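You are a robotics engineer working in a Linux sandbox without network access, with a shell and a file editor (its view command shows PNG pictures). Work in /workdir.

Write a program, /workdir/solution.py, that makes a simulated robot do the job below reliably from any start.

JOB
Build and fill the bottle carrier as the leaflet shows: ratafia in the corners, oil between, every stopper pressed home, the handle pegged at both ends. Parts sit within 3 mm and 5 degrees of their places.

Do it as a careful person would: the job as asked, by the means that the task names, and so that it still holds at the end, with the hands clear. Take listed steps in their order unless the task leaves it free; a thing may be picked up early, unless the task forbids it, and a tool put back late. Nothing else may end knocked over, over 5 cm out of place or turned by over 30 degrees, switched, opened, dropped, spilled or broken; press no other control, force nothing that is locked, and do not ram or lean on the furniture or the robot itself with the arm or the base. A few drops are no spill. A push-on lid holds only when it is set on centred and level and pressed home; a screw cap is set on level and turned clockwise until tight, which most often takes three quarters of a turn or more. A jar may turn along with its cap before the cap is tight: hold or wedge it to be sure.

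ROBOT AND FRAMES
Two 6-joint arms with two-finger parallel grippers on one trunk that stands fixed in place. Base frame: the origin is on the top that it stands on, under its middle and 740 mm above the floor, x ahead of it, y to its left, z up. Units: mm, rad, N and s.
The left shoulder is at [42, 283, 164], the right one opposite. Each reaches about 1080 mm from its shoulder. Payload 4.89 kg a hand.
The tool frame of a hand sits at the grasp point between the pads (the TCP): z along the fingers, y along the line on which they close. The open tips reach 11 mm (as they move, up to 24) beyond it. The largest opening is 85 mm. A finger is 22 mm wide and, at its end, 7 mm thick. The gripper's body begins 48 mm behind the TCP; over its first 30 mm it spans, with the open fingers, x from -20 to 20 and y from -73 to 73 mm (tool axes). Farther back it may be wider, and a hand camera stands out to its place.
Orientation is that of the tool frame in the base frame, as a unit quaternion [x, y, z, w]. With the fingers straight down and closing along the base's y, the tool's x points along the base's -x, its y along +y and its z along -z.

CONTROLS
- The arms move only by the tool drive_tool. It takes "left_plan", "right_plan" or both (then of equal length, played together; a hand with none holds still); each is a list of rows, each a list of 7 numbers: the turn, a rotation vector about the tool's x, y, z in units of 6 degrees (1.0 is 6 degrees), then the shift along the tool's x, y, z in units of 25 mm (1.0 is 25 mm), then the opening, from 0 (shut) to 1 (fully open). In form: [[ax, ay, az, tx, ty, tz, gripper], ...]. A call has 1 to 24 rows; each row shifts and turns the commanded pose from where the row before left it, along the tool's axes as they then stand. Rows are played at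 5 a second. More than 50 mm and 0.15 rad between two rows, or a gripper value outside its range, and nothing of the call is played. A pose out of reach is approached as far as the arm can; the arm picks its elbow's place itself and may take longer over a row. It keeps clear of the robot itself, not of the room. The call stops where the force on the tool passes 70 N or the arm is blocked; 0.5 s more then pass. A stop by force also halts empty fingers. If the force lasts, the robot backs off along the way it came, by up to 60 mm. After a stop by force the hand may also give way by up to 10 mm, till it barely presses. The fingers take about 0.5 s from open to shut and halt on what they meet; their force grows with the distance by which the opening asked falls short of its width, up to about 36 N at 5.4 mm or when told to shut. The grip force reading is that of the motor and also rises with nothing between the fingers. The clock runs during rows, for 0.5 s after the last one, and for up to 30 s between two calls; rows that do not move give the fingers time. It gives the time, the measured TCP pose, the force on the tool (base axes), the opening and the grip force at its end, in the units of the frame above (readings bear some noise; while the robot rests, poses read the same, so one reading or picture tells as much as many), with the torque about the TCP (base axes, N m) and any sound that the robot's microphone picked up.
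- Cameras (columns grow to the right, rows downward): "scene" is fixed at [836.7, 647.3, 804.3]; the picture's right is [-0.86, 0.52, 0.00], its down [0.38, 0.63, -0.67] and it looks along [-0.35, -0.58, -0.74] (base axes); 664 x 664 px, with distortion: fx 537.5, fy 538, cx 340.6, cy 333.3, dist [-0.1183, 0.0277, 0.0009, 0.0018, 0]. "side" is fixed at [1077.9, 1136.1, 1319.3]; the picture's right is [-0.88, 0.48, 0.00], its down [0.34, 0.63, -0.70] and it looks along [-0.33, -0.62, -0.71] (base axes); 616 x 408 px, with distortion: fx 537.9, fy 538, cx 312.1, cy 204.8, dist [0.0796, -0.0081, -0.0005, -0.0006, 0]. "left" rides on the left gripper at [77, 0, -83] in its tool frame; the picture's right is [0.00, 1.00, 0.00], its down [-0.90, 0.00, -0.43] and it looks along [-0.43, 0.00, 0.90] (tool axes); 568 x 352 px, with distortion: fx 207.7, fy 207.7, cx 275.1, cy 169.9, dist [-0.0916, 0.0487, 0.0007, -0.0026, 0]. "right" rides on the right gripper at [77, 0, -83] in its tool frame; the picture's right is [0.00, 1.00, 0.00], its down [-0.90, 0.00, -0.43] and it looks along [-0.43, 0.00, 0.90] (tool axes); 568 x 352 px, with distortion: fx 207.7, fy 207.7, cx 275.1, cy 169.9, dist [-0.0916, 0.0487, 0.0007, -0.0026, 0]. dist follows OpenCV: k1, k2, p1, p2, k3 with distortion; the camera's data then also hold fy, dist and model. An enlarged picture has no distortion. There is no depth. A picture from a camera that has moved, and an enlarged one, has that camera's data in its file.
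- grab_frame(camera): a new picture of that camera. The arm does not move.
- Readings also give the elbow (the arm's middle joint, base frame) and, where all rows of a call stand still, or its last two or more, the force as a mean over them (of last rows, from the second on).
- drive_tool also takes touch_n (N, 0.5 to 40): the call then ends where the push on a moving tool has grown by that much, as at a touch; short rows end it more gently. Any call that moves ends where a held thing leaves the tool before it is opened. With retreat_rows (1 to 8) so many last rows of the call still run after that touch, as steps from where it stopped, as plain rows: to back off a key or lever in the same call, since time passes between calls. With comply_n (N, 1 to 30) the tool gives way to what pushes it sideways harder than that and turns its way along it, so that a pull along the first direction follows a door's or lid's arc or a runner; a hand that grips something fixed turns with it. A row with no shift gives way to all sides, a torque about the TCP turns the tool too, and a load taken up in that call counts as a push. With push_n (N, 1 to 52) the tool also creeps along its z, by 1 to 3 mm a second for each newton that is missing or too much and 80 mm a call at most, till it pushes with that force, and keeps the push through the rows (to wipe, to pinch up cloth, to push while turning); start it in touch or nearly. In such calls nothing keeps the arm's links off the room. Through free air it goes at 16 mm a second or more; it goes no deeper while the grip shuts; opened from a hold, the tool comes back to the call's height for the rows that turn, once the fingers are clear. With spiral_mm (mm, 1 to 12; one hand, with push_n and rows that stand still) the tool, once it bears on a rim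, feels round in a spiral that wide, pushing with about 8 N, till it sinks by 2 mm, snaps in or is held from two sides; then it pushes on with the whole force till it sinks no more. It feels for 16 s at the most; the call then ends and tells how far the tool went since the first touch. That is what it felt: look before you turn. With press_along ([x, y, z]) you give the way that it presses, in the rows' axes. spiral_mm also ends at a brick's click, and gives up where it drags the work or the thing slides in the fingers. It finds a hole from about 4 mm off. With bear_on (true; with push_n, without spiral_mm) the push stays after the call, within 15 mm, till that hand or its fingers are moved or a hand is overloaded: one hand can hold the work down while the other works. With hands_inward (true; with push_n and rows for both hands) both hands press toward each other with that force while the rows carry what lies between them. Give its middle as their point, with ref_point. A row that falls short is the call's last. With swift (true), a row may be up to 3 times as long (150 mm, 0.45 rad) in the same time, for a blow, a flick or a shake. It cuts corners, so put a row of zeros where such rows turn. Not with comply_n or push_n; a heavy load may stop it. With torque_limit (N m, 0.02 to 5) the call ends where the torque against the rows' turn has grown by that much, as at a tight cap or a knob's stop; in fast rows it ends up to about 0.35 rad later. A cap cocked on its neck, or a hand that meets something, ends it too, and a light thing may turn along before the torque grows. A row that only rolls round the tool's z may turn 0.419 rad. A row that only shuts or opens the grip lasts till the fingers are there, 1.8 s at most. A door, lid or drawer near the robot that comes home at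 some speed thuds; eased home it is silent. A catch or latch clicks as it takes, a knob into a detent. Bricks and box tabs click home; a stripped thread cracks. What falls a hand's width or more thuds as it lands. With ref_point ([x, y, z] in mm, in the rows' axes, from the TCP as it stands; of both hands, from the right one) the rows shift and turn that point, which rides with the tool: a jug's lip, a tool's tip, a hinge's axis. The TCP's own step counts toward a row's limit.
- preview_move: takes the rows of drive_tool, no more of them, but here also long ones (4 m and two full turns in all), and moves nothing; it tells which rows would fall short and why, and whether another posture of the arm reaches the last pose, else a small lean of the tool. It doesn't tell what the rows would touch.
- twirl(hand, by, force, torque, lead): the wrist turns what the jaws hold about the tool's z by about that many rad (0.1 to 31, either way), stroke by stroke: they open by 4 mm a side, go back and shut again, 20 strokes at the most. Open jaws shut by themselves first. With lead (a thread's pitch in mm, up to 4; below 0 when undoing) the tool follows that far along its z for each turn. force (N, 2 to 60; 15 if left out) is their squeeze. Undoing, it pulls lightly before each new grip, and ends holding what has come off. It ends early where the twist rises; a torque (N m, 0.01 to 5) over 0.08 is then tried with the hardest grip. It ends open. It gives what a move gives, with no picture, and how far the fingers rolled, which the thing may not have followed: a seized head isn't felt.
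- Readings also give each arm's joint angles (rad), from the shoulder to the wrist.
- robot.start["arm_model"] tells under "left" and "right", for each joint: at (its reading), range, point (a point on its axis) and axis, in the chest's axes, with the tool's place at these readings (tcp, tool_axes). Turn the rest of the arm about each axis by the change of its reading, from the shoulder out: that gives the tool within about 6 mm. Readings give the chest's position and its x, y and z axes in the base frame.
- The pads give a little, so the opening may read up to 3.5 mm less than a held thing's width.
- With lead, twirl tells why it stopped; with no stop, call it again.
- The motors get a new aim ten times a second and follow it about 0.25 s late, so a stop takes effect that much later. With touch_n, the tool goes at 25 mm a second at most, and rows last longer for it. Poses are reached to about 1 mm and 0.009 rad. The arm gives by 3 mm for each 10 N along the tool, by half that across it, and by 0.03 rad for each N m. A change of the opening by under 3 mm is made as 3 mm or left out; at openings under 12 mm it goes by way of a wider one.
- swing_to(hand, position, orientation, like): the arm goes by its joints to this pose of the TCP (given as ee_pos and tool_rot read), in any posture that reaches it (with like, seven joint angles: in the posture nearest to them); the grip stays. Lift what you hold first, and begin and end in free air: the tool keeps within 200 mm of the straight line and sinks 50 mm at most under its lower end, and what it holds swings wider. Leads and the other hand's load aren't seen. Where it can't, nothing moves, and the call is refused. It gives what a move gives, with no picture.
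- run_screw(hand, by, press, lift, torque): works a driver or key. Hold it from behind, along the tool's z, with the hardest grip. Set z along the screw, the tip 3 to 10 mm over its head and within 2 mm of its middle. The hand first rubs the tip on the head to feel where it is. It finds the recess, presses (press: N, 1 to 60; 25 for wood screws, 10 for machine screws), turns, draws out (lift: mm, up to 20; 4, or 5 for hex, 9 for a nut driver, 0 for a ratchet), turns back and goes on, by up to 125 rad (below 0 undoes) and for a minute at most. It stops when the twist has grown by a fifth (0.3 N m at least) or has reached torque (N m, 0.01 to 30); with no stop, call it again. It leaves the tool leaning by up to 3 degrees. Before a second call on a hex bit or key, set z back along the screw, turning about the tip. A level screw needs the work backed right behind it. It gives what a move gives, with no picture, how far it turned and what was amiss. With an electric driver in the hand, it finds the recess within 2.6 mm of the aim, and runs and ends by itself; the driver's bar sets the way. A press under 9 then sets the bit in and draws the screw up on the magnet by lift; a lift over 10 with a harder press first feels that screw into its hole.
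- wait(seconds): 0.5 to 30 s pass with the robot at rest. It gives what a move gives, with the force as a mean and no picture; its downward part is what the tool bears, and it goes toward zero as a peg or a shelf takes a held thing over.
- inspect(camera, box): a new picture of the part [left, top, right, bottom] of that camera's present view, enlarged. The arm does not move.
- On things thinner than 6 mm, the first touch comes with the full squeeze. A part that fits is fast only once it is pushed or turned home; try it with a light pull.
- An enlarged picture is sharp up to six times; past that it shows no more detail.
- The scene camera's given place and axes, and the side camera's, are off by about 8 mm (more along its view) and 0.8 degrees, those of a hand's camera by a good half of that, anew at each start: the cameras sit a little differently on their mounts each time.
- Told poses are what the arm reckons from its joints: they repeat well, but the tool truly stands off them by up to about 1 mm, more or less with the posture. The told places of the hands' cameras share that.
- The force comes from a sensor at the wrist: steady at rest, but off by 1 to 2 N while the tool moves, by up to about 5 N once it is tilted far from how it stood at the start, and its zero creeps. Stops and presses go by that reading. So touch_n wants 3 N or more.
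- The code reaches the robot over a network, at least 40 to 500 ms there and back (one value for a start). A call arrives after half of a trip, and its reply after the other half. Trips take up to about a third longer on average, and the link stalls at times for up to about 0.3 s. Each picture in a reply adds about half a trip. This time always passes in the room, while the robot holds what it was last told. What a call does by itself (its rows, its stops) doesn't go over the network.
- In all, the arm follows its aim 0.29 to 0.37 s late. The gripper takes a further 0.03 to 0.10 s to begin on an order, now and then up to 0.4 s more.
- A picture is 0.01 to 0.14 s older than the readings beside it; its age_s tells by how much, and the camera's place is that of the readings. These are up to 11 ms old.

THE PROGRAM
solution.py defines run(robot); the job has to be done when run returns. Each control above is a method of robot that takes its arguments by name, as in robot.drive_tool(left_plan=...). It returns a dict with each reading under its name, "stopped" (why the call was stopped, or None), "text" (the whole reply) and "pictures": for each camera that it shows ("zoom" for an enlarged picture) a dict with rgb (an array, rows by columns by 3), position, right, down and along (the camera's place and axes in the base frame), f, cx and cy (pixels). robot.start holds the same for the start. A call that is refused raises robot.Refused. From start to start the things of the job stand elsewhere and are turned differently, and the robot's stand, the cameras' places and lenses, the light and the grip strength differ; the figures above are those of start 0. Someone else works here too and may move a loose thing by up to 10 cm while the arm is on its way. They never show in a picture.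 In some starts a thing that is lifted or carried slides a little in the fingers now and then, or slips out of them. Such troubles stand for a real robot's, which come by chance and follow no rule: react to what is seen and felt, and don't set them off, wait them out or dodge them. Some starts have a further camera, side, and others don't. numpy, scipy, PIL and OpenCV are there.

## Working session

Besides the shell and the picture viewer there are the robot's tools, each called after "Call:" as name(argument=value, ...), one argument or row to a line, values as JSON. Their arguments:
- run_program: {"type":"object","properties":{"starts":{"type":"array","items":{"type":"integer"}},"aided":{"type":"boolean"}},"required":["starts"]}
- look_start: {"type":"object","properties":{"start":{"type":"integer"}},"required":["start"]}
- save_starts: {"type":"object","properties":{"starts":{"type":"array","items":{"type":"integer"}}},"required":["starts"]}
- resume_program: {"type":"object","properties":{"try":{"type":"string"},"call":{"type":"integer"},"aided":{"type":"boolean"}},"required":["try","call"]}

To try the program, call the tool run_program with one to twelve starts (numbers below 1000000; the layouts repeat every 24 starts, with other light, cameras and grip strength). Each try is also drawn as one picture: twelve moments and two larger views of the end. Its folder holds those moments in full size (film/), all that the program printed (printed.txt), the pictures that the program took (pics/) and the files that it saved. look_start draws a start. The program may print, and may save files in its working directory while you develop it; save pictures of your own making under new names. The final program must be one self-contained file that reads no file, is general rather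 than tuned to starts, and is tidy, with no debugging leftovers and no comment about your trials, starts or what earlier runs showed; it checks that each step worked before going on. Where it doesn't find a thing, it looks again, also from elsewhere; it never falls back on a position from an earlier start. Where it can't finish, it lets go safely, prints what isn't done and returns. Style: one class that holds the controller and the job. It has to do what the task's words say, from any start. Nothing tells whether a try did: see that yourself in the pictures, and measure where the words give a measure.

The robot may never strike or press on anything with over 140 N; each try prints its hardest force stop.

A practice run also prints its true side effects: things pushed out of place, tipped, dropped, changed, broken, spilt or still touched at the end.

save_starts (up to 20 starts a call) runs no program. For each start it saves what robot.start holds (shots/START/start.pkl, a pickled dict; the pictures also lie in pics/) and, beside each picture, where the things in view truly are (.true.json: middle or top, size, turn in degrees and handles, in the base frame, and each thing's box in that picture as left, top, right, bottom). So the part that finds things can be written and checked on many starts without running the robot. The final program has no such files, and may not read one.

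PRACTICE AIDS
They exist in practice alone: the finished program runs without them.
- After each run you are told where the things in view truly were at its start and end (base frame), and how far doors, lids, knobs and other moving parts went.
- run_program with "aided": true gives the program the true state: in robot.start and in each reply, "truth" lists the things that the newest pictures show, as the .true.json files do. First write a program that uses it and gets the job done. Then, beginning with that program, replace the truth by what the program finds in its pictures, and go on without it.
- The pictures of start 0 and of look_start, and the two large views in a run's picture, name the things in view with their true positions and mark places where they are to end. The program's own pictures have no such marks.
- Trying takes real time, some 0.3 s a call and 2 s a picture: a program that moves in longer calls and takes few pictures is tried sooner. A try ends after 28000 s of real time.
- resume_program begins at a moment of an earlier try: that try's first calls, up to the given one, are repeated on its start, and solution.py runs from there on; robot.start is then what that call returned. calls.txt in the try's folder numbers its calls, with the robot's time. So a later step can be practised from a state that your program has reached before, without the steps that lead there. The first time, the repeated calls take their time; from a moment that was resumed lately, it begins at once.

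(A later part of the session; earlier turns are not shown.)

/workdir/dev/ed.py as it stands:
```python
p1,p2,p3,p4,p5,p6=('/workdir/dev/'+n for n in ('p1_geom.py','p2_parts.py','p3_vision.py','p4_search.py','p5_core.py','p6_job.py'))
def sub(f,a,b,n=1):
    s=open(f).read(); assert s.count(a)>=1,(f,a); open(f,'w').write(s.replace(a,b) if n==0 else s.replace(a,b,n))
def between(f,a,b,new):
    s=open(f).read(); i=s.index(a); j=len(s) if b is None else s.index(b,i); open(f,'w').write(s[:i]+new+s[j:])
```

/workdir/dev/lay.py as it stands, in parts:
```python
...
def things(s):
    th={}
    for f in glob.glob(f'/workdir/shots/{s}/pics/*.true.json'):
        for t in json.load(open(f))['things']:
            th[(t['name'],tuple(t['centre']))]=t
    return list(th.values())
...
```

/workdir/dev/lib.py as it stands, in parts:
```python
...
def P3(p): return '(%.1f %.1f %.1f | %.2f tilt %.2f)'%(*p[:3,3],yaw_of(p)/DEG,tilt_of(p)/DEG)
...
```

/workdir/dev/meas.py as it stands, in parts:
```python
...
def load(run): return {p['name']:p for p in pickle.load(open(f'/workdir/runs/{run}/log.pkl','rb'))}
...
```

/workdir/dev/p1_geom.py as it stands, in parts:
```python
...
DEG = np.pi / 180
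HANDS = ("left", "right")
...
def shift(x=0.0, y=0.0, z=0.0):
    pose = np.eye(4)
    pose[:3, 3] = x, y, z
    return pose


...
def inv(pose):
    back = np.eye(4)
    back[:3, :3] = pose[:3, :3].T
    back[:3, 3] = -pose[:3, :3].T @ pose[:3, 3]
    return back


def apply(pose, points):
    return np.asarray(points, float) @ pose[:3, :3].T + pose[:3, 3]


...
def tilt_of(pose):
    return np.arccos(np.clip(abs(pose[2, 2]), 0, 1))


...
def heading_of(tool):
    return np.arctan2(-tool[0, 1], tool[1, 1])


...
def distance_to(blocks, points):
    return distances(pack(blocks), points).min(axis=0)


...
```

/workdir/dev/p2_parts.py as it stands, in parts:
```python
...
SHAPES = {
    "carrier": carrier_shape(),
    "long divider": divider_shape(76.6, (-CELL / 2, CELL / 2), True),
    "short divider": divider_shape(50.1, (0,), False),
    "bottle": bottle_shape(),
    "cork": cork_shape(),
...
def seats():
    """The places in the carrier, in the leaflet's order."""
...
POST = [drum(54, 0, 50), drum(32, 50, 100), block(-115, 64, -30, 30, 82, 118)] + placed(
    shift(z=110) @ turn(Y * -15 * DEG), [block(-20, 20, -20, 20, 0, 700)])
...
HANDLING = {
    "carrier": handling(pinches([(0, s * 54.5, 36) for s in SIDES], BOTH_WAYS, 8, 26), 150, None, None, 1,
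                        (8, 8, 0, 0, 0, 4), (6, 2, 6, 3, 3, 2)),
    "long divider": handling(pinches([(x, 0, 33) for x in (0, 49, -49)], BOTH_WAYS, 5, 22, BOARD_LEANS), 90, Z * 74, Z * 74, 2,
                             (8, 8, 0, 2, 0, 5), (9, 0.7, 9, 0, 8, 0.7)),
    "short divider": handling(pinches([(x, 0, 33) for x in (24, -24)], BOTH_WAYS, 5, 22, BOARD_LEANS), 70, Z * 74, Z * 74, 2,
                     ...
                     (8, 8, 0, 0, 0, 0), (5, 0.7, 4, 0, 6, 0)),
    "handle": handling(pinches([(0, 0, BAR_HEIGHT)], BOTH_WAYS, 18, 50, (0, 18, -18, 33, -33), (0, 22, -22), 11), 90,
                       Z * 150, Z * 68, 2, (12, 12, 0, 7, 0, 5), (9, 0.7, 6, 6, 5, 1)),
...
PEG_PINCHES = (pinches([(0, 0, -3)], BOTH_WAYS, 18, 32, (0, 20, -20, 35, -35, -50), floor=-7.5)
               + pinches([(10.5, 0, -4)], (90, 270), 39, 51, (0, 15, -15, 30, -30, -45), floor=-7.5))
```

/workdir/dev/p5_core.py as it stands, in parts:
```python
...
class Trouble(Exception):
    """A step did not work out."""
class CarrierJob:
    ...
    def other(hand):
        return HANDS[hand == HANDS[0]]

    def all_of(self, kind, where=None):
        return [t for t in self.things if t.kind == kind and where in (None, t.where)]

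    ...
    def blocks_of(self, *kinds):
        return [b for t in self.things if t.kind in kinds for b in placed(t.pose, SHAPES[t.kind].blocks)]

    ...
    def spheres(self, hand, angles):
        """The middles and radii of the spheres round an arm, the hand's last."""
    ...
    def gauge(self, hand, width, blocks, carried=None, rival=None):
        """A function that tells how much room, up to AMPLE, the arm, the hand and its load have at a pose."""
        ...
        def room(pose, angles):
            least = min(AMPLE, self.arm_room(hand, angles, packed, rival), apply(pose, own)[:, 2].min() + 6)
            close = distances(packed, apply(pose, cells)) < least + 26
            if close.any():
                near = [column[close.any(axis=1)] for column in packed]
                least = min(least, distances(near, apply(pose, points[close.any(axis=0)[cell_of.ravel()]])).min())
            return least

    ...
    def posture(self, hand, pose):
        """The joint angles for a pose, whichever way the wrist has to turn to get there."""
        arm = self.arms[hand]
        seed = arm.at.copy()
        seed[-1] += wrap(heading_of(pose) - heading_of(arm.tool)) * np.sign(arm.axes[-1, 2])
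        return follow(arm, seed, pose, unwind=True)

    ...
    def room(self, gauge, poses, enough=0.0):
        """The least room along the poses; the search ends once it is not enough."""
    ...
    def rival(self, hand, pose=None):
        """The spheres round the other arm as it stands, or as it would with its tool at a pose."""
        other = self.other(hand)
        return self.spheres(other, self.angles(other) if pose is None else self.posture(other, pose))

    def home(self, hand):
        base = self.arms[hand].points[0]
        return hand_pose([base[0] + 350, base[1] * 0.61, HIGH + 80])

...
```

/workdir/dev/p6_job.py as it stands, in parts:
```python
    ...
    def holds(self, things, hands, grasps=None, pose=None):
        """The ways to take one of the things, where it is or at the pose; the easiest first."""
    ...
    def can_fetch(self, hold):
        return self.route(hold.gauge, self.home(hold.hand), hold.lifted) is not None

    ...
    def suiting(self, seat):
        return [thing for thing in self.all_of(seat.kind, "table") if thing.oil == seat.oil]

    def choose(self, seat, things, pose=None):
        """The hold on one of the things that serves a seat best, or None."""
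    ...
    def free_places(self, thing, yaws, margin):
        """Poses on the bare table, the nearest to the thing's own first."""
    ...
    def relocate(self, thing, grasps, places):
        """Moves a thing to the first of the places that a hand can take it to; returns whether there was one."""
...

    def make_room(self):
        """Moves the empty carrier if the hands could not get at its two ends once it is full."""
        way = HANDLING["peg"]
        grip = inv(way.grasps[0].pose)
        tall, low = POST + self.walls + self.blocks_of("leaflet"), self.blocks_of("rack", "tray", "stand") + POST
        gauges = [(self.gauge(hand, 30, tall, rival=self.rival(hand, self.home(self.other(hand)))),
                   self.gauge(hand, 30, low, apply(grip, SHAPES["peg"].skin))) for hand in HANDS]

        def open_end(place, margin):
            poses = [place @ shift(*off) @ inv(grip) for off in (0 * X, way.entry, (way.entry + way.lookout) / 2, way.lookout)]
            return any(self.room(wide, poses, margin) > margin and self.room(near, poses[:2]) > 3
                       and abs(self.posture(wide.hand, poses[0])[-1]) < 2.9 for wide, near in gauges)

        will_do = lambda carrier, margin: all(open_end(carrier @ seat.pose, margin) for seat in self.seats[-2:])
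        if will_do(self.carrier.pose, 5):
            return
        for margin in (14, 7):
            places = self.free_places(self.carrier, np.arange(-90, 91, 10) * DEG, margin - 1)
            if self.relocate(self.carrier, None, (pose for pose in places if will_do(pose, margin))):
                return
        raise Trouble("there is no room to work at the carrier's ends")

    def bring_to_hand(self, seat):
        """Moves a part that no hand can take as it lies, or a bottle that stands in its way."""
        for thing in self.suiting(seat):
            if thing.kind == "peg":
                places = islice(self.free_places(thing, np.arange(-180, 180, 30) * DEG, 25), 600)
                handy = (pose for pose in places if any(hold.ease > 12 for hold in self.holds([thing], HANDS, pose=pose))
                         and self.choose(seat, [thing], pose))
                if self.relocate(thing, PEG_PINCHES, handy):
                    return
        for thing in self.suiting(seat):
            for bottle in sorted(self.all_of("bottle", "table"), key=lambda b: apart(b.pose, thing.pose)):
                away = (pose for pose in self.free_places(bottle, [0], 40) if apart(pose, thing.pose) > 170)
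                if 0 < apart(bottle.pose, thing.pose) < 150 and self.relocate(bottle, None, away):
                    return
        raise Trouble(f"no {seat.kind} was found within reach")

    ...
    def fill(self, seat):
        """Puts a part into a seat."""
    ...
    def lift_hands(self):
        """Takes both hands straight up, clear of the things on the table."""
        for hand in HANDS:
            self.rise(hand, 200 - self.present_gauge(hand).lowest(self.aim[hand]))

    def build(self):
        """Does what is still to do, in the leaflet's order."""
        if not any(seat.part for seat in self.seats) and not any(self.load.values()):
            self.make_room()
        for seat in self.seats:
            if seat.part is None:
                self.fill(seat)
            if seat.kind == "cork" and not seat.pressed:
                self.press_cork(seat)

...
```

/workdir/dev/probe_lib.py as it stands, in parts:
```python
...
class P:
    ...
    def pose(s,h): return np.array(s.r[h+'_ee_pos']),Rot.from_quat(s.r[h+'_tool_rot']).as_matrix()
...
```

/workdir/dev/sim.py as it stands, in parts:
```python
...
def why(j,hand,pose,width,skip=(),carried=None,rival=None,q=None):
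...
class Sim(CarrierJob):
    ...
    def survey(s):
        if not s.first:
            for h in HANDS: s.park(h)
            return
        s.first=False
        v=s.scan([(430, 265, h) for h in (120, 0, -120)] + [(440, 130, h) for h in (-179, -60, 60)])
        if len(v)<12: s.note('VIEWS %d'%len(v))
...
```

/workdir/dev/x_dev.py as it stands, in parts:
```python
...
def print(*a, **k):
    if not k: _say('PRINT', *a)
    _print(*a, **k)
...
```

View /workdir/start0/pics/000_scene.png

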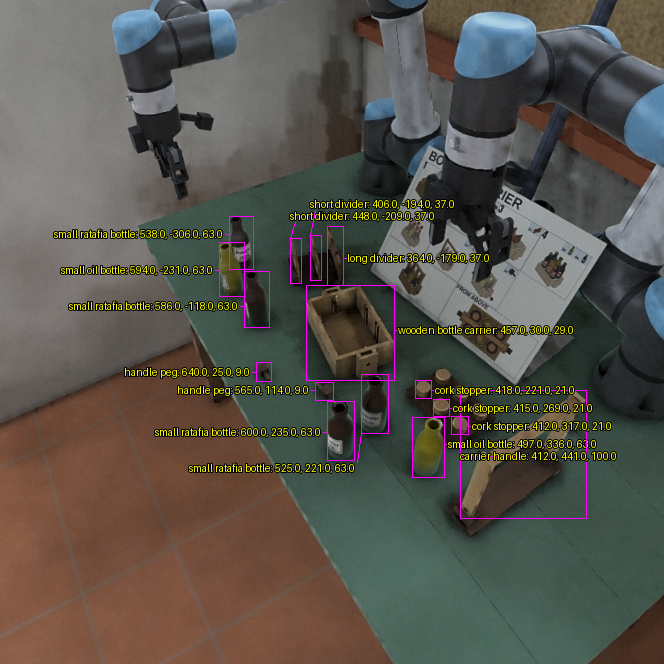

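```bash
cd /workdir; cat > /tmp/t5.py <<'E'
exec(open('/workdir/dev/sim.py').read())
j=Sim(0)
a=j.arms['left']; np.set_printoptions(precision=1,suppress=True)
print(a.points,a.axes,a.range)
t=j.all_of('handle')[0]; L=j.blocks_of('leaflet')
for g in HANDLING['handle'].grasps:
    p=t.pose@g.pose; q=j.posture('left',p)
    if q is None: print('noik'); continue
    m,r=j.spheres('left',q); d=distance_to(L,m)-r; k=d.argmin()
    print(P3(p),np.round(p[:3,2],2).tolist(),np.round(q,2).tolist(),'d %.0f'%d[k],m[k],r[k],a.links[k])
E
python3 /tmp/t5.py
```

```text
[[ 60.1 420.1 164. ]
 [ 41.8 283.3 164. ]
 [ 41.8 283.3 164. ]
 [-59.7 429.1 571.8]
 [328.6 377.1 587. ]
 [311.7 251.3 587. ]
 [410.8 238.  487. ]] [[ 0.   0.  -1. ]
 [ 0.1  1.   0. ]
 [ 0.   0.   0. ]
 [ 0.1  1.   0. ]
 [-0.1 -1.   0. ]
 [ 1.  -0.1 -0. ]
 [ 0.   0.   1. ]] [[-3.   3. ]
 [-1.7  2. ]
 [ 0.   0. ]
 [ 0.   2.9]
 [-1.2  4.8]
 [-3.   3. ]
 [-3.1  3.1]]
(410.8 441.7 188.2 | -178.22 tilt 0.00) [0.0, 0.0, -1.0] [-0.45, -0.34, 0.0, 2.26, 1.92, 1.57, -0.42] d -42 [ 94.5 283.4 244. ] 53.0 1
(410.8 441.7 188.2 | 1.78 tilt 0.00) [-0.0, -0.0, -1.0] [-0.45, -0.34, 0.0, 2.26, 1.92, 1.57, 2.72] d -42 [ 94.5 283.4 244. ] 53.0 1
(406.8 441.5 187.6 | -178.22 tilt 18.00) [0.31, 0.01, -0.95] [-0.58, -0.57, 0.0, 2.48, 2.18, 1.41, -0.53] d -56 [147.2 288.3 164. ] 62.0 0
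(414.9 441.8 187.6 | 1.78 tilt 18.00) [-0.31, -0.01, -0.95] [-0.37, -0.13, 0.0, 2.06, 1.64, 1.67, 2.82] d -43 [100.3 287.6 248.3] 53.0 1
(414.9 441.8 187.6 | -178.22 tilt 18.00) [-0.31, -0.01, -0.95] [-0.37, -0.13, 0.0, 2.06, 1.64, 1.67, -0.33] d -43 [100.3 287.7 248.3] 53.0 1
(406.8 441.5 187.6 | 1.78 tilt 18.00) [0.31, 0.01, -0.95] [-0.58, -0.57, 0.0, 2.48, 2.18, 1.41, 2.61] d -56 [147.2 288.2 164. ] 62.0 0
(403.6 441.4 186.1 | -178.22 tilt 33.00) [0.54, 0.02, -0.84] [-0.76, -0.78, 0.0, 2.66, 2.34, 1.2, -0.65] d -48 [112.4 279.2 224.6] 53.0 1
(418.1 441.9 186.1 | 1.78 tilt 33.00) [-0.54, -0.02, -0.84] [-0.33, 0.05, 0.0, 1.9, 1.4, 1.73, 2.89] d -41 [109.1 291.  248.9] 53.0 1
(418.1 441.9 186.1 | -178.22 tilt 33.00) [-0.54, -0.02, -0.84] [-0.33, 0.05, 0.0, 1.9, 1.4, 1.73, -0.25] d -41 [109.1 291.  248.9] 53.0 1
(403.6 441.4 186.1 | 1.78 tilt 33.00) [0.54, 0.02, -0.84] [-0.76, -0.78, 0.0, 2.66, 2.34, 1.2, 2.5] d -48 [112.3 279.1 224.7] 53.0 1
(410.7 446.6 187.3 | -178.22 tilt 22.00) [0.01, -0.37, -0.93] [-0.7, -0.29, 0.0, 2.22, 1.68, 1.27, -0.7] d -48 [161.7 299.1 164. ] 62.0 0
(411.0 436.7 187.3 | 1.78 tilt 22.00) [-0.01, 0.37, -0.93] [-0.17, -0.28, 0.0, 2.29, 2.07, 1.95, 2.99] d -14 [ 87.3 264.4 164. ] 62.0 0
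(406.9 446.5 186.7 | -178.22 tilt 28.14) [0.3, -0.37, -0.88] [-0.86, -0.5, 0.0, 2.4, 1.81, 1.09, -0.91] d -28 [129.3 288.9 263.4] 53.0 1
noik
(414.5 446.7 186.7 | -178.22 tilt 28.14) [-0.27, -0.38, -0.88] [-0.59, -0.09, 0.0, 2.03, 1.48, 1.4, -0.53] d -56 [147.7 288.6 164. ] 62.0 0
(407.2 436.6 186.7 | 1.78 tilt 28.14) [0.27, 0.38, -0.88] [-0.21, -0.44, 0.0, 2.5, 2.44, 1.89, 2.96] d -16 [ 93.5 265.7 164. ] 62.0 0
(404.0 446.4 185.3 | -178.22 tilt 38.96) [0.52, -0.36, -0.78] [-1.05, -0.68, 0.0, 2.55, 1.79, 0.89, -1.16] d -21 [144.4 289.5 252. ] 53.0 1
noik
(417.4 446.8 185.3 | -178.22 tilt 38.96) [-0.49, -0.39, -0.78] [-0.52, 0.08, 0.0, 1.89, 1.29, 1.48, -0.41] d -51 [139.3 283.4 164. ] 62.0 0
(404.3 436.5 185.3 | 1.78 tilt 38.96) [0.49, 0.39, -0.78] [-0.27, -0.51, 0.0, 2.68, 2.81, 1.82, 2.94] d -17 [101.5 267.6 164. ] 62.0 0
(411.0 436.7 187.3 | -178.22 tilt 22.00) [-0.01, 0.37, -0.93] [-0.17, -0.28, 0.0, 2.29, 2.07, 1.95, -0.15] d -14 [ 87.4 264.5 164. ] 62.0 0
(410.7 446.6 187.3 | 1.78 tilt 22.00) [0.01, -0.37, -0.93] [-0.7, -0.29, 0.0, 2.22, 1.68, 1.27, 2.44] d -48 [161.7 299.1 164. ] 62.0 0
(407.2 436.6 186.7 | -178.22 tilt 28.14) [0.27, 0.38, -0.88] [-0.21, -0.44, 0.0, 2.5, 2.44, 1.89, -0.18] d -16 [ 93.6 265.7 164. ] 62.0 0
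(414.5 446.7 186.7 | 1.78 tilt 28.14) [-0.27, -0.38, -0.88] [-0.59, -0.09, 0.0, 2.03, 1.48, 1.4, 2.61] d -56 [147.7 288.6 164. ] 62.0 0
(414.8 436.8 186.7 | -178.22 tilt 28.14) [-0.3, 0.37, -0.88] [-0.15, -0.1, 0.0, 2.09, 1.73, 1.99, -0.12] d -25 [ 72.1 282.3 248.6] 53.0 1
(406.9 446.5 186.7 | 1.78 tilt 28.14) [0.3, -0.37, -0.88] [-0.86, -0.5, 0.0, 2.4, 1.81, 1.09, 2.23] d -28 [129.2 288.9 263.4] 53.0 1
(404.3 436.5 185.3 | -178.22 tilt 38.96) [0.49, 0.39, -0.78] [-0.27, -0.51, 0.0, 2.68, 2.81, 1.82, -0.2] d -17 [101.6 267.6 164. ] 62.0 0
(417.4 446.8 185.3 | 1.78 tilt 38.96) [-0.49, -0.39, -0.78] [-0.52, 0.08, 0.0, 1.89, 1.29, 1.48, 2.73] d -51 [139.3 283.3 164. ] 62.0 0
(417.7 436.9 185.3 | -178.22 tilt 38.96) [-0.52, 0.36, -0.78] [-0.13, 0.06, 0.0, 1.94, 1.46, 2.01, -0.1] d -35 [ 83.9 284.  248.8] 53.0 1
(404.0 446.4 185.3 | 1.78 tilt 38.96) [0.52, -0.36, -0.78] [-1.05, -0.68, 0.0, 2.55, 1.79, 0.89, 1.98] d -21 [144.4 289.5 252. ] 53.0 1
```

```bash
cd /workdir; cat > /tmp/e.py <<'E'
exec(open('/workdir/dev/ed.py').read())
sub(p2,'(0, 18, -18, 33, -33), (0, 22, -22), 11), 90,','(0, 18, -18, 33, -33), (0, 22, -22, 42, -42), 11), 90,')
between(p6,'    def bring_to_hand(','        for thing in self.suiting(seat):\n            for bottle','''    def when_full(self, test):
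        """What a test gives with all parts but the pegs in their places."""
        present = self.things
        self.things = [t for t in present if t.where == "fixed" or t.kind == "peg"]
        self.things += [Bag(kind=s.kind, pose=self.carrier.pose @ s.pose, where="carrier") for s in self.seats if s.kind != "peg"]
        result, self.things = test(), present
        return result

    def lay_ready(self, peg, seat):
        """Moves a peg to where a hand can take it for its seat; returns whether that could be done."""
        def handy(pose):
            return any(hold.ease > 12 for hold in self.holds([peg], HANDS, pose=pose)) and self.choose(seat, [peg], pose)

        places = islice(self.free_places(peg, np.arange(-180, 180, 30) * DEG, 25), 2500)
        return self.relocate(peg, PEG_PINCHES, (pose for pose in places if self.when_full(lambda: handy(pose))))

    def free_pegs(self):
        """Moves the pegs that no hand could get at once the carrier is full."""
        for peg, seat in zip(self.all_of("peg", "table"), self.seats[-2:]):
            if not self.when_full(lambda: any(hold.ease > 0 and self.can_fetch(hold) for hold in self.holds([peg], HANDS, PEG_PINCHES))):
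                self.lay_ready(peg, seat)

    def bring_to_hand(self, seat):
        """Moves a part that no hand can take as it lies, or a bottle that stands in its way."""
        if seat.kind == "peg" and any(self.lay_ready(peg, seat) for peg in self.suiting(seat)):
            return
''')
sub(p6,'''            if seat.part is None:
                self.fill(seat)''','''            if seat.part is None:
                if seat.kind == "bottle" and not any(self.load.values()):
                    self.free_pegs()
                self.fill(seat)''')
E
python3 /tmp/e.py; export OMP_NUM_THREADS=1 OPENBLAS_NUM_THREADS=1; time python3 /tmp/t4.py 0 8 15
```

```text
8 ok least 7 rows 2588 cpu 106 ['moved carrier 0mm -20deg', 'moved peg 156mm -150deg']
0 ok least 2 rows 2546 cpu 112 ['moved carrier 63mm -20deg']
15 FAIL no peg was found within reach in fill/bring_to_hand seat 17 least 17 rows 2443 cpu 73 ['moved peg 20mm 90deg']
== 15 leaflet (394.9 124.9 0.0 | -173.93 tilt 0.00) carrier (190.7 0.6 0.0 | 90.04 tilt 0.00)
   left peg (78.0 50.0 9.0 | 124.79 tilt 0.00) holds 0 targets [] ['no IK', 'no IK']
   right peg (78.0 50.0 9.0 | 124.79 tilt 0.00) holds 0 targets [] ['q1.00/0.20/-1.1 post h-16 a24 c99; carrier h-4 a57 c99; short divider h5 a65 c99; cork h1 a7 c99; cork h-2 a-8 c99; cork h-4 a21 c99; bottle h-16 a26 c99; bottle h-17 a13 c99; bottle h1 a-1 c99', 'q1.00/0.09/-1.1 post h-18 a49 c99; cork h-6 a25 c99; cork h6 a15 c99; cork h-3 a36 c99; bottle h-9 a46 c99; bottle h-6 a36 c99']
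  peg left (190.7 -108.1 36.0 | 90.04 tilt 0.00) ['q1.16/0.54/2.8 carrier h3 a106 c99', 'q1.18/0.61/2.8 ', 'q1.19/0.53/2.8 ']
  peg right (190.7 -108.1 36.0 | 90.04 tilt 0.00) ['no IK', 'no IK', 'q0.11/-0.95/-1.5 ']
real	3m0.087s
user	4m50.988s
sys	0m0.153s
```

```bash
cd /workdir; ls shots/15/pics 2>/dev/null | head; cat > /tmp/t5.py <<'E'
exec(open('/workdir/dev/sim.py').read())
j=Sim(15); j.lift_hands(); j.survey()
print([(t.kind[:6],P3(t.pose)) for t in j.things if t.kind in('peg','bottle','carrier')])
for t in j.all_of('peg'):
  H=j.holds([t],HANDS,PEG_PINCHES); print(P3(t.pose),[(h.hand,round(h.ease),round(tilt_of(h.lifted)/DEG),j.can_fetch(h)) for h in H])
  print(' full',j.when_full(lambda:[(h.hand,round(h.ease),round(tilt_of(h.lifted)/DEG),j.can_fetch(h)) for h in j.holds([t],HANDS,PEG_PINCHES)]))
  if t.pose[0,3]<85 and t.pose[1,3]>0:
    for h in HANDS:
      for g in PEG_PINCHES:
        p=t.pose@g.pose; print(h,round(heading_of(p)/DEG),np.round(p[:3,2],2).tolist(),why(j,h,p,g.opening,[t]),'|',why(j,h,shift(z=35)@p,g.opening,[t]))
E
python3 /tmp/t5.py
```

```text
000_left.json
000_left.png
000_left.true.json
000_right.json
000_right.png
000_right.true.json
000_scene.json
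000_scene.png
000_scene.true.json
000_side.json
[('carrie', '(190.7 0.6 0.0 | 90.04 tilt 0.00)'), ('bottle', '(167.2 337.0 0.0 | 0.00 tilt 0.00)'), ('bottle', '(63.0 182.5 0.0 | 0.00 tilt 0.00)'), ('bottle', '(168.4 -139.4 0.0 | 0.00 tilt 0.00)'), ('bottle', '(21.5 -181.6 0.0 | 0.00 tilt 0.00)'), ('bottle', '(141.8 -238.0 0.0 | 0.00 tilt 0.00)'), ('bottle', '(141.8 147.2 0.0 | 0.00 tilt 0.00)'), ('peg', '(78.0 50.0 9.0 | 124.79 tilt 0.00)'), ('peg', '(86.7 -119.9 9.0 | 61.21 tilt 0.00)')]
(78.0 50.0 9.0 | 124.79 tilt 0.00) []
 full []
left 125 [-0.0, 0.0, -1.0] q1.15/0.03/-3.0 post h-16 a16 c99; carrier h5 a82 c99 | q1.15/-0.07/-3.0 post h-16 a42 c99
left -55 [0.0, -0.0, -1.0] q1.15/0.03/0.2 post h-16 a16 c99; carrier h5 a82 c99 | q1.15/-0.07/0.2 post h-16 a42 c99
left 125 [-0.2, 0.28, -0.94] q1.11/0.18/-3.0 post h-17 a20 c99; carrier h-4 a62 c99 | q1.11/0.10/-3.0 post h-17 a48 c99
left -55 [0.2, -0.28, -0.94] q1.22/0.06/0.2 post h-9 a37 c99 | q1.22/-0.10/0.2 post h-13 a46 c99
left 125 [0.2, -0.28, -0.94] q1.22/0.06/-2.9 post h-9 a37 c99 | q1.22/-0.10/-2.9 post h-13 a46 c99
left -55 [-0.2, 0.28, -0.94] q1.11/0.18/0.1 post h-17 a20 c99; carrier h-4 a62 c99 | q1.11/0.10/0.1 post h-17 a48 c99
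left 125 [-0.33, 0.47, -0.82] no IK | no IK
left -55 [0.33, -0.47, -0.82] no IK | q1.29/0.10/0.3 post h-1 a66 c99
left 125 [0.33, -0.47, -0.82] no IK | q1.29/0.10/-2.9 post h-1 a67 c99
left -55 [-0.33, 0.47, -0.82] q1.09/0.32/0.1 post h-13 a29 c99; carrier h-3 a42 c99 | q1.09/0.26/0.1 post h-18 a48 c99
left 125 [0.44, -0.63, -0.64] no IK | no IK
left -55 [-0.44, 0.63, -0.64] q1.08/0.49/0.1 post h-3 a46 c99; carrier h-4 a16 c99; bottle h35 a3 c99 | q1.08/0.43/0.1 post h-14 a52 c99; carrier h1 a50 c99
left -145 [-0.0, -0.0, -1.0] q1.16/0.02/-1.4 post h-10 a16 c99; bottle h4 a66 c99 | q1.16/-0.08/-1.4 post h3 a40 c99
left 35 [0.0, 0.0, -1.0] q1.16/0.02/1.8 post h-17 a16 c99 | q1.16/-0.08/1.8 post h-17 a40 c99
left -145 [-0.21, -0.15, -0.97] q0.94/-0.03/-1.6 post h1 a38 c99; carrier h-1 a65 c99; bottle h-4 a28 c99 | q0.94/-0.15/-1.6 bottle h2 a52 c99
left 35 [0.21, 0.15, -0.97] q1.34/0.11/2.0 post h-18 a-11 c99 | q1.34/0.02/2.0 post h-19 a-2 c99
left -145 [0.21, 0.15, -0.97] q1.34/0.11/-1.2 post h-17 a-11 c99 | q1.34/0.02/-1.2 post h-11 a-2 c99
left 35 [-0.21, -0.15, -0.97] q0.94/-0.03/1.5 post h1 a38 c99; carrier h-1 a65 c99; bottle h6 a28 c99 | q0.94/-0.15/1.5 
left -145 [-0.41, -0.29, -0.87] q0.73/-0.04/-1.8 carrier h-4 a49 c99; bottle h-7 a-6 c99 | q0.72/-0.18/-1.8 bottle h1 a22 c99
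left 35 [0.41, 0.29, -0.87] q1.48/0.23/2.2 post h-23 a-59 c99 | q1.48/0.15/2.2 post h-18 a-54 c99
left -145 [0.41, 0.29, -0.87] q1.48/0.23/-1.0 post h-23 a-59 c99 | q1.48/0.15/-1.0 post h-18 a-54 c99
left 35 [-0.41, -0.29, -0.87] q0.73/-0.04/1.3 carrier h-4 a49 c99; bottle h-10 a-6 c99 | q0.72/-0.18/1.3 bottle h-4 a22 c99
left -145 [0.58, 0.4, -0.71] q1.59/0.36/-0.8 post h-23 a-45 c99 | q1.59/0.29/-0.8 post h-17 a-54 c99
left 35 [-0.58, -0.4, -0.71] q0.54/0.03/1.0 carrier h-4 a28 c99; bottle h-14 a-23 c99 | q0.54/-0.12/1.0 carrier h4 a62 c99; bottle h-6 a-2 c99
right 125 [-0.0, 0.0, -1.0] q1.24/0.25/-0.9 post h-16 a15 c99; carrier h5 a82 c99 | q1.24/0.17/-0.9 post h-16 a34 c99
right -55 [0.0, -0.0, -1.0] q1.24/0.25/2.2 post h-16 a15 c99; carrier h5 a82 c99 | q1.24/0.17/2.2 post h-16 a34 c99
right 125 [-0.2, 0.28, -0.94] q1.06/0.20/-1.1 post h-17 a20 c99; carrier h-4 a63 c99 | q1.06/0.10/-1.1 post h-17 a48 c99
right -55 [0.2, -0.28, -0.94] q1.39/0.38/2.4 post h-9 a-14 c99 | q1.39/0.32/2.4 post h-13 a-5 c99
right 125 [0.2, -0.28, -0.94] q1.39/0.38/-0.8 post h-9 a-14 c99 | q1.39/0.32/-0.8 post h-13 a-5 c99
right -55 [-0.2, 0.28, -0.94] q1.06/0.20/2.0 post h-17 a20 c99; carrier h-4 a63 c99 | q1.06/0.10/2.0 post h-17 a48 c99
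right 125 [-0.33, 0.47, -0.82] q0.89/0.25/-1.2 post h-13 a29 c99; carrier h-4 a42 c99 | q0.89/0.12/-1.2 post h-18 a48 c99
right -55 [0.33, -0.47, -0.82] q1.46/0.50/2.5 post h-7 a9 c99 | q1.46/0.45/2.5 post h-1 a11 c99
right 125 [0.33, -0.47, -0.82] q1.46/0.50/-0.6 post h-7 a9 c99 | q1.46/0.45/-0.6 post h-1 a11 c99
right -55 [-0.33, 0.47, -0.82] q0.89/0.25/1.9 post h-13 a29 c99; carrier h-3 a42 c99 | q0.89/0.12/1.9 post h-18 a48 c99
right 125 [0.44, -0.63, -0.64] q1.51/0.65/-0.5 post h-5 a69 c99; bottle h-5 a8 c99 | q1.51/0.60/-0.5 bottle h-0 a14 c99
right -55 [-0.44, 0.63, -0.64] q0.74/0.40/1.8 post h-3 a46 c99; carrier h-4 a16 c99; bottle h35 a3 c99; bottle h128 a-3 c99 | q0.74/0.23/1.8 post h-14 a52 c99; carrier h1 a51 c99
right -145 [-0.0, -0.0, -1.0] q1.26/0.27/-2.5 post h-10 a16 c99; bottle h4 a66 c99 | q1.26/0.19/-2.5 post h3 a28 c99
right 35 [0.0, 0.0, -1.0] q1.26/0.27/0.7 post h-17 a16 c99 | q1.26/0.19/0.7 post h-17 a28 c99
right -145 [-0.21, -0.15, -0.97] q1.18/0.33/-2.6 post h1 a38 c99; carrier h-1 a65 c99; bottle h-4 a29 c99 | q1.18/0.26/-2.6 bottle h2 a52 c99
right 35 [0.21, 0.15, -0.97] q1.36/0.27/0.7 post h-18 a-19 c99 | q1.36/0.18/0.7 post h-19 a-12 c99
right -145 [0.21, 0.15, -0.97] q1.36/0.27/-2.4 post h-17 a-19 c99 | q1.36/0.18/-2.4 post h-11 a-12 c99
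right 35 [-0.21, -0.15, -0.97] q1.18/0.33/0.6 post h1 a38 c99; carrier h-1 a65 c99; bottle h6 a29 c99 | q1.18/0.26/0.6 
right -145 [-0.41, -0.29, -0.87] q1.12/0.43/-2.7 carrier h-4 a50 c99; bottle h-7 a-5 c99 | q1.12/0.37/-2.7 bottle h1 a23 c99
right 35 [0.41, 0.29, -0.87] q1.48/0.35/0.8 post h-23 a-59 c99 | q1.48/0.24/0.8 post h-18 a-51 c99
right -145 [0.41, 0.29, -0.87] q1.48/0.35/-2.3 post h-23 a-59 c99 | q1.48/0.24/-2.3 post h-18 a-51 c99
right 35 [-0.41, -0.29, -0.87] q1.12/0.43/0.5 carrier h-4 a50 c99; bottle h-10 a-5 c99 | q1.12/0.37/0.5 bottle h-4 a23 c99
right -145 [0.58, 0.4, -0.71] q1.59/0.52/-2.3 post h-23 a-45 c99; bottle h103 a-2 c99 | q1.59/0.40/-2.3 post h-17 a-54 c99
right 35 [-0.58, -0.4, -0.71] q1.07/0.56/0.3 carrier h-4 a29 c99; bottle h-14 a-22 c99 | q1.07/0.51/0.3 carrier h4 a62 c99; bottle h-6 a-2 c99
(86.7 -119.9 9.0 | 61.21 tilt 0.00) [('right', -5, 15, True), ('right', -6, 15, True)]
 full [('right', 27, 0, True), ('right', 13, 15, True), ('left', 6, 0, True), ('right', -6, 15, True)]
```

```bash
cd /workdir; cat > /tmp/e.py <<'E'
exec(open('/workdir/dev/ed.py').read())
between(p6,'    def make_room(','    def bring_to_hand(','''    def imagine(self, test, carrier, full):
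        """What a test gives with the carrier at that pose, full or empty, and of the loose parts only the pegs left."""
        present = self.things
        self.things = [t for t in present if t is not self.carrier and (t.where == "fixed" or t.kind == "peg")]
        self.things.append(Bag(kind="carrier", pose=carrier, where="fixed"))
        self.things += [Bag(kind=s.kind, pose=carrier @ s.pose, where="carrier") for s in self.seats[:-2] if full]
        result, self.things = test(), present
        return result

    def can_take(self, peg):
        return any(hold.ease > 8 and self.can_fetch(hold) for hold in self.holds([peg], HANDS, PEG_PINCHES))

    def make_room(self):
        """Moves the empty carrier if the hands could not get at its two ends once it is full, or at a peg beside it."""
        way = HANDLING["peg"]
        grip = inv(way.grasps[0].pose)
        tall, low = POST + self.walls + self.blocks_of("leaflet"), self.blocks_of("rack", "tray", "stand") + POST
        gauges = [(self.gauge(hand, 30, tall, rival=self.rival(hand, self.home(self.other(hand)))),
                   self.gauge(hand, 30, low, apply(grip, SHAPES["peg"].skin))) for hand in HANDS]

        def open_end(place, margin):
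            poses = [place @ shift(*off) @ inv(grip) for off in (0 * X, way.entry, (way.entry + way.lookout) / 2, way.lookout)]
            return any(self.room(wide, poses, margin) > margin and self.room(near, poses[:2]) > 3
                       and abs(self.posture(wide.hand, poses[0])[-1]) < 2.9 for wide, near in gauges)

        def will_do(carrier, margin):
            return (all(open_end(carrier @ seat.pose, margin) for seat in self.seats[-2:])
                    and self.imagine(lambda: all(map(self.can_take, pegs)), carrier, False))

        for pegs in (self.all_of("peg"), []):
            if will_do(self.carrier.pose, 5):
                return
            for margin in (14, 7):
                places = self.free_places(self.carrier, np.arange(-90, 91, 10) * DEG, margin - 1)
                if self.relocate(self.carrier, None, (pose for pose in places if will_do(pose, margin))):
                    return
        raise Trouble("there is no room to work at the carrier's ends")

    def lay_ready(self, peg, seat):
        """Moves a peg to where a hand can take it for its seat; returns whether that could be done."""
        def handy(pose):
            return any(hold.ease > 12 for hold in self.holds([peg], HANDS, pose=pose)) and self.choose(seat, [peg], pose)

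        places = islice(self.free_places(peg, np.arange(-180, 180, 30) * DEG, 25), 2500)
        return self.relocate(peg, PEG_PINCHES, (p for p in places if self.imagine(lambda: handy(p), self.carrier.pose, True)))

    def free_pegs(self):
        """Moves the pegs that no hand could get at once the carrier is full."""
        for peg, seat in zip(self.all_of("peg", "table"), self.seats[-2:]):
            if not self.imagine(lambda: self.can_take(peg), self.carrier.pose, True):
                self.lay_ready(peg, seat)

''')
sub(p2,'(90, 270), 39, 51, (0, 15, -15, 30, -30, -45)','(90, 270), 39, 51, (0, 20, -20, 33, -33, -45)')
E
python3 /tmp/e.py; export OMP_NUM_THREADS=1 OPENBLAS_NUM_THREADS=1; time python3 /tmp/t4.py 15 8
```

```text
8 ok least 7 rows 2588 cpu 109 ['moved carrier 0mm -20deg', 'moved peg 156mm -150deg']
15 ok least 17 rows 2881 cpu 142 ['moved carrier 20mm 0deg', 'moved peg 204mm 30deg', 'moved peg 28mm 90deg']
real	2m23.638s
user	4m12.113s
sys	0m0.192s
```

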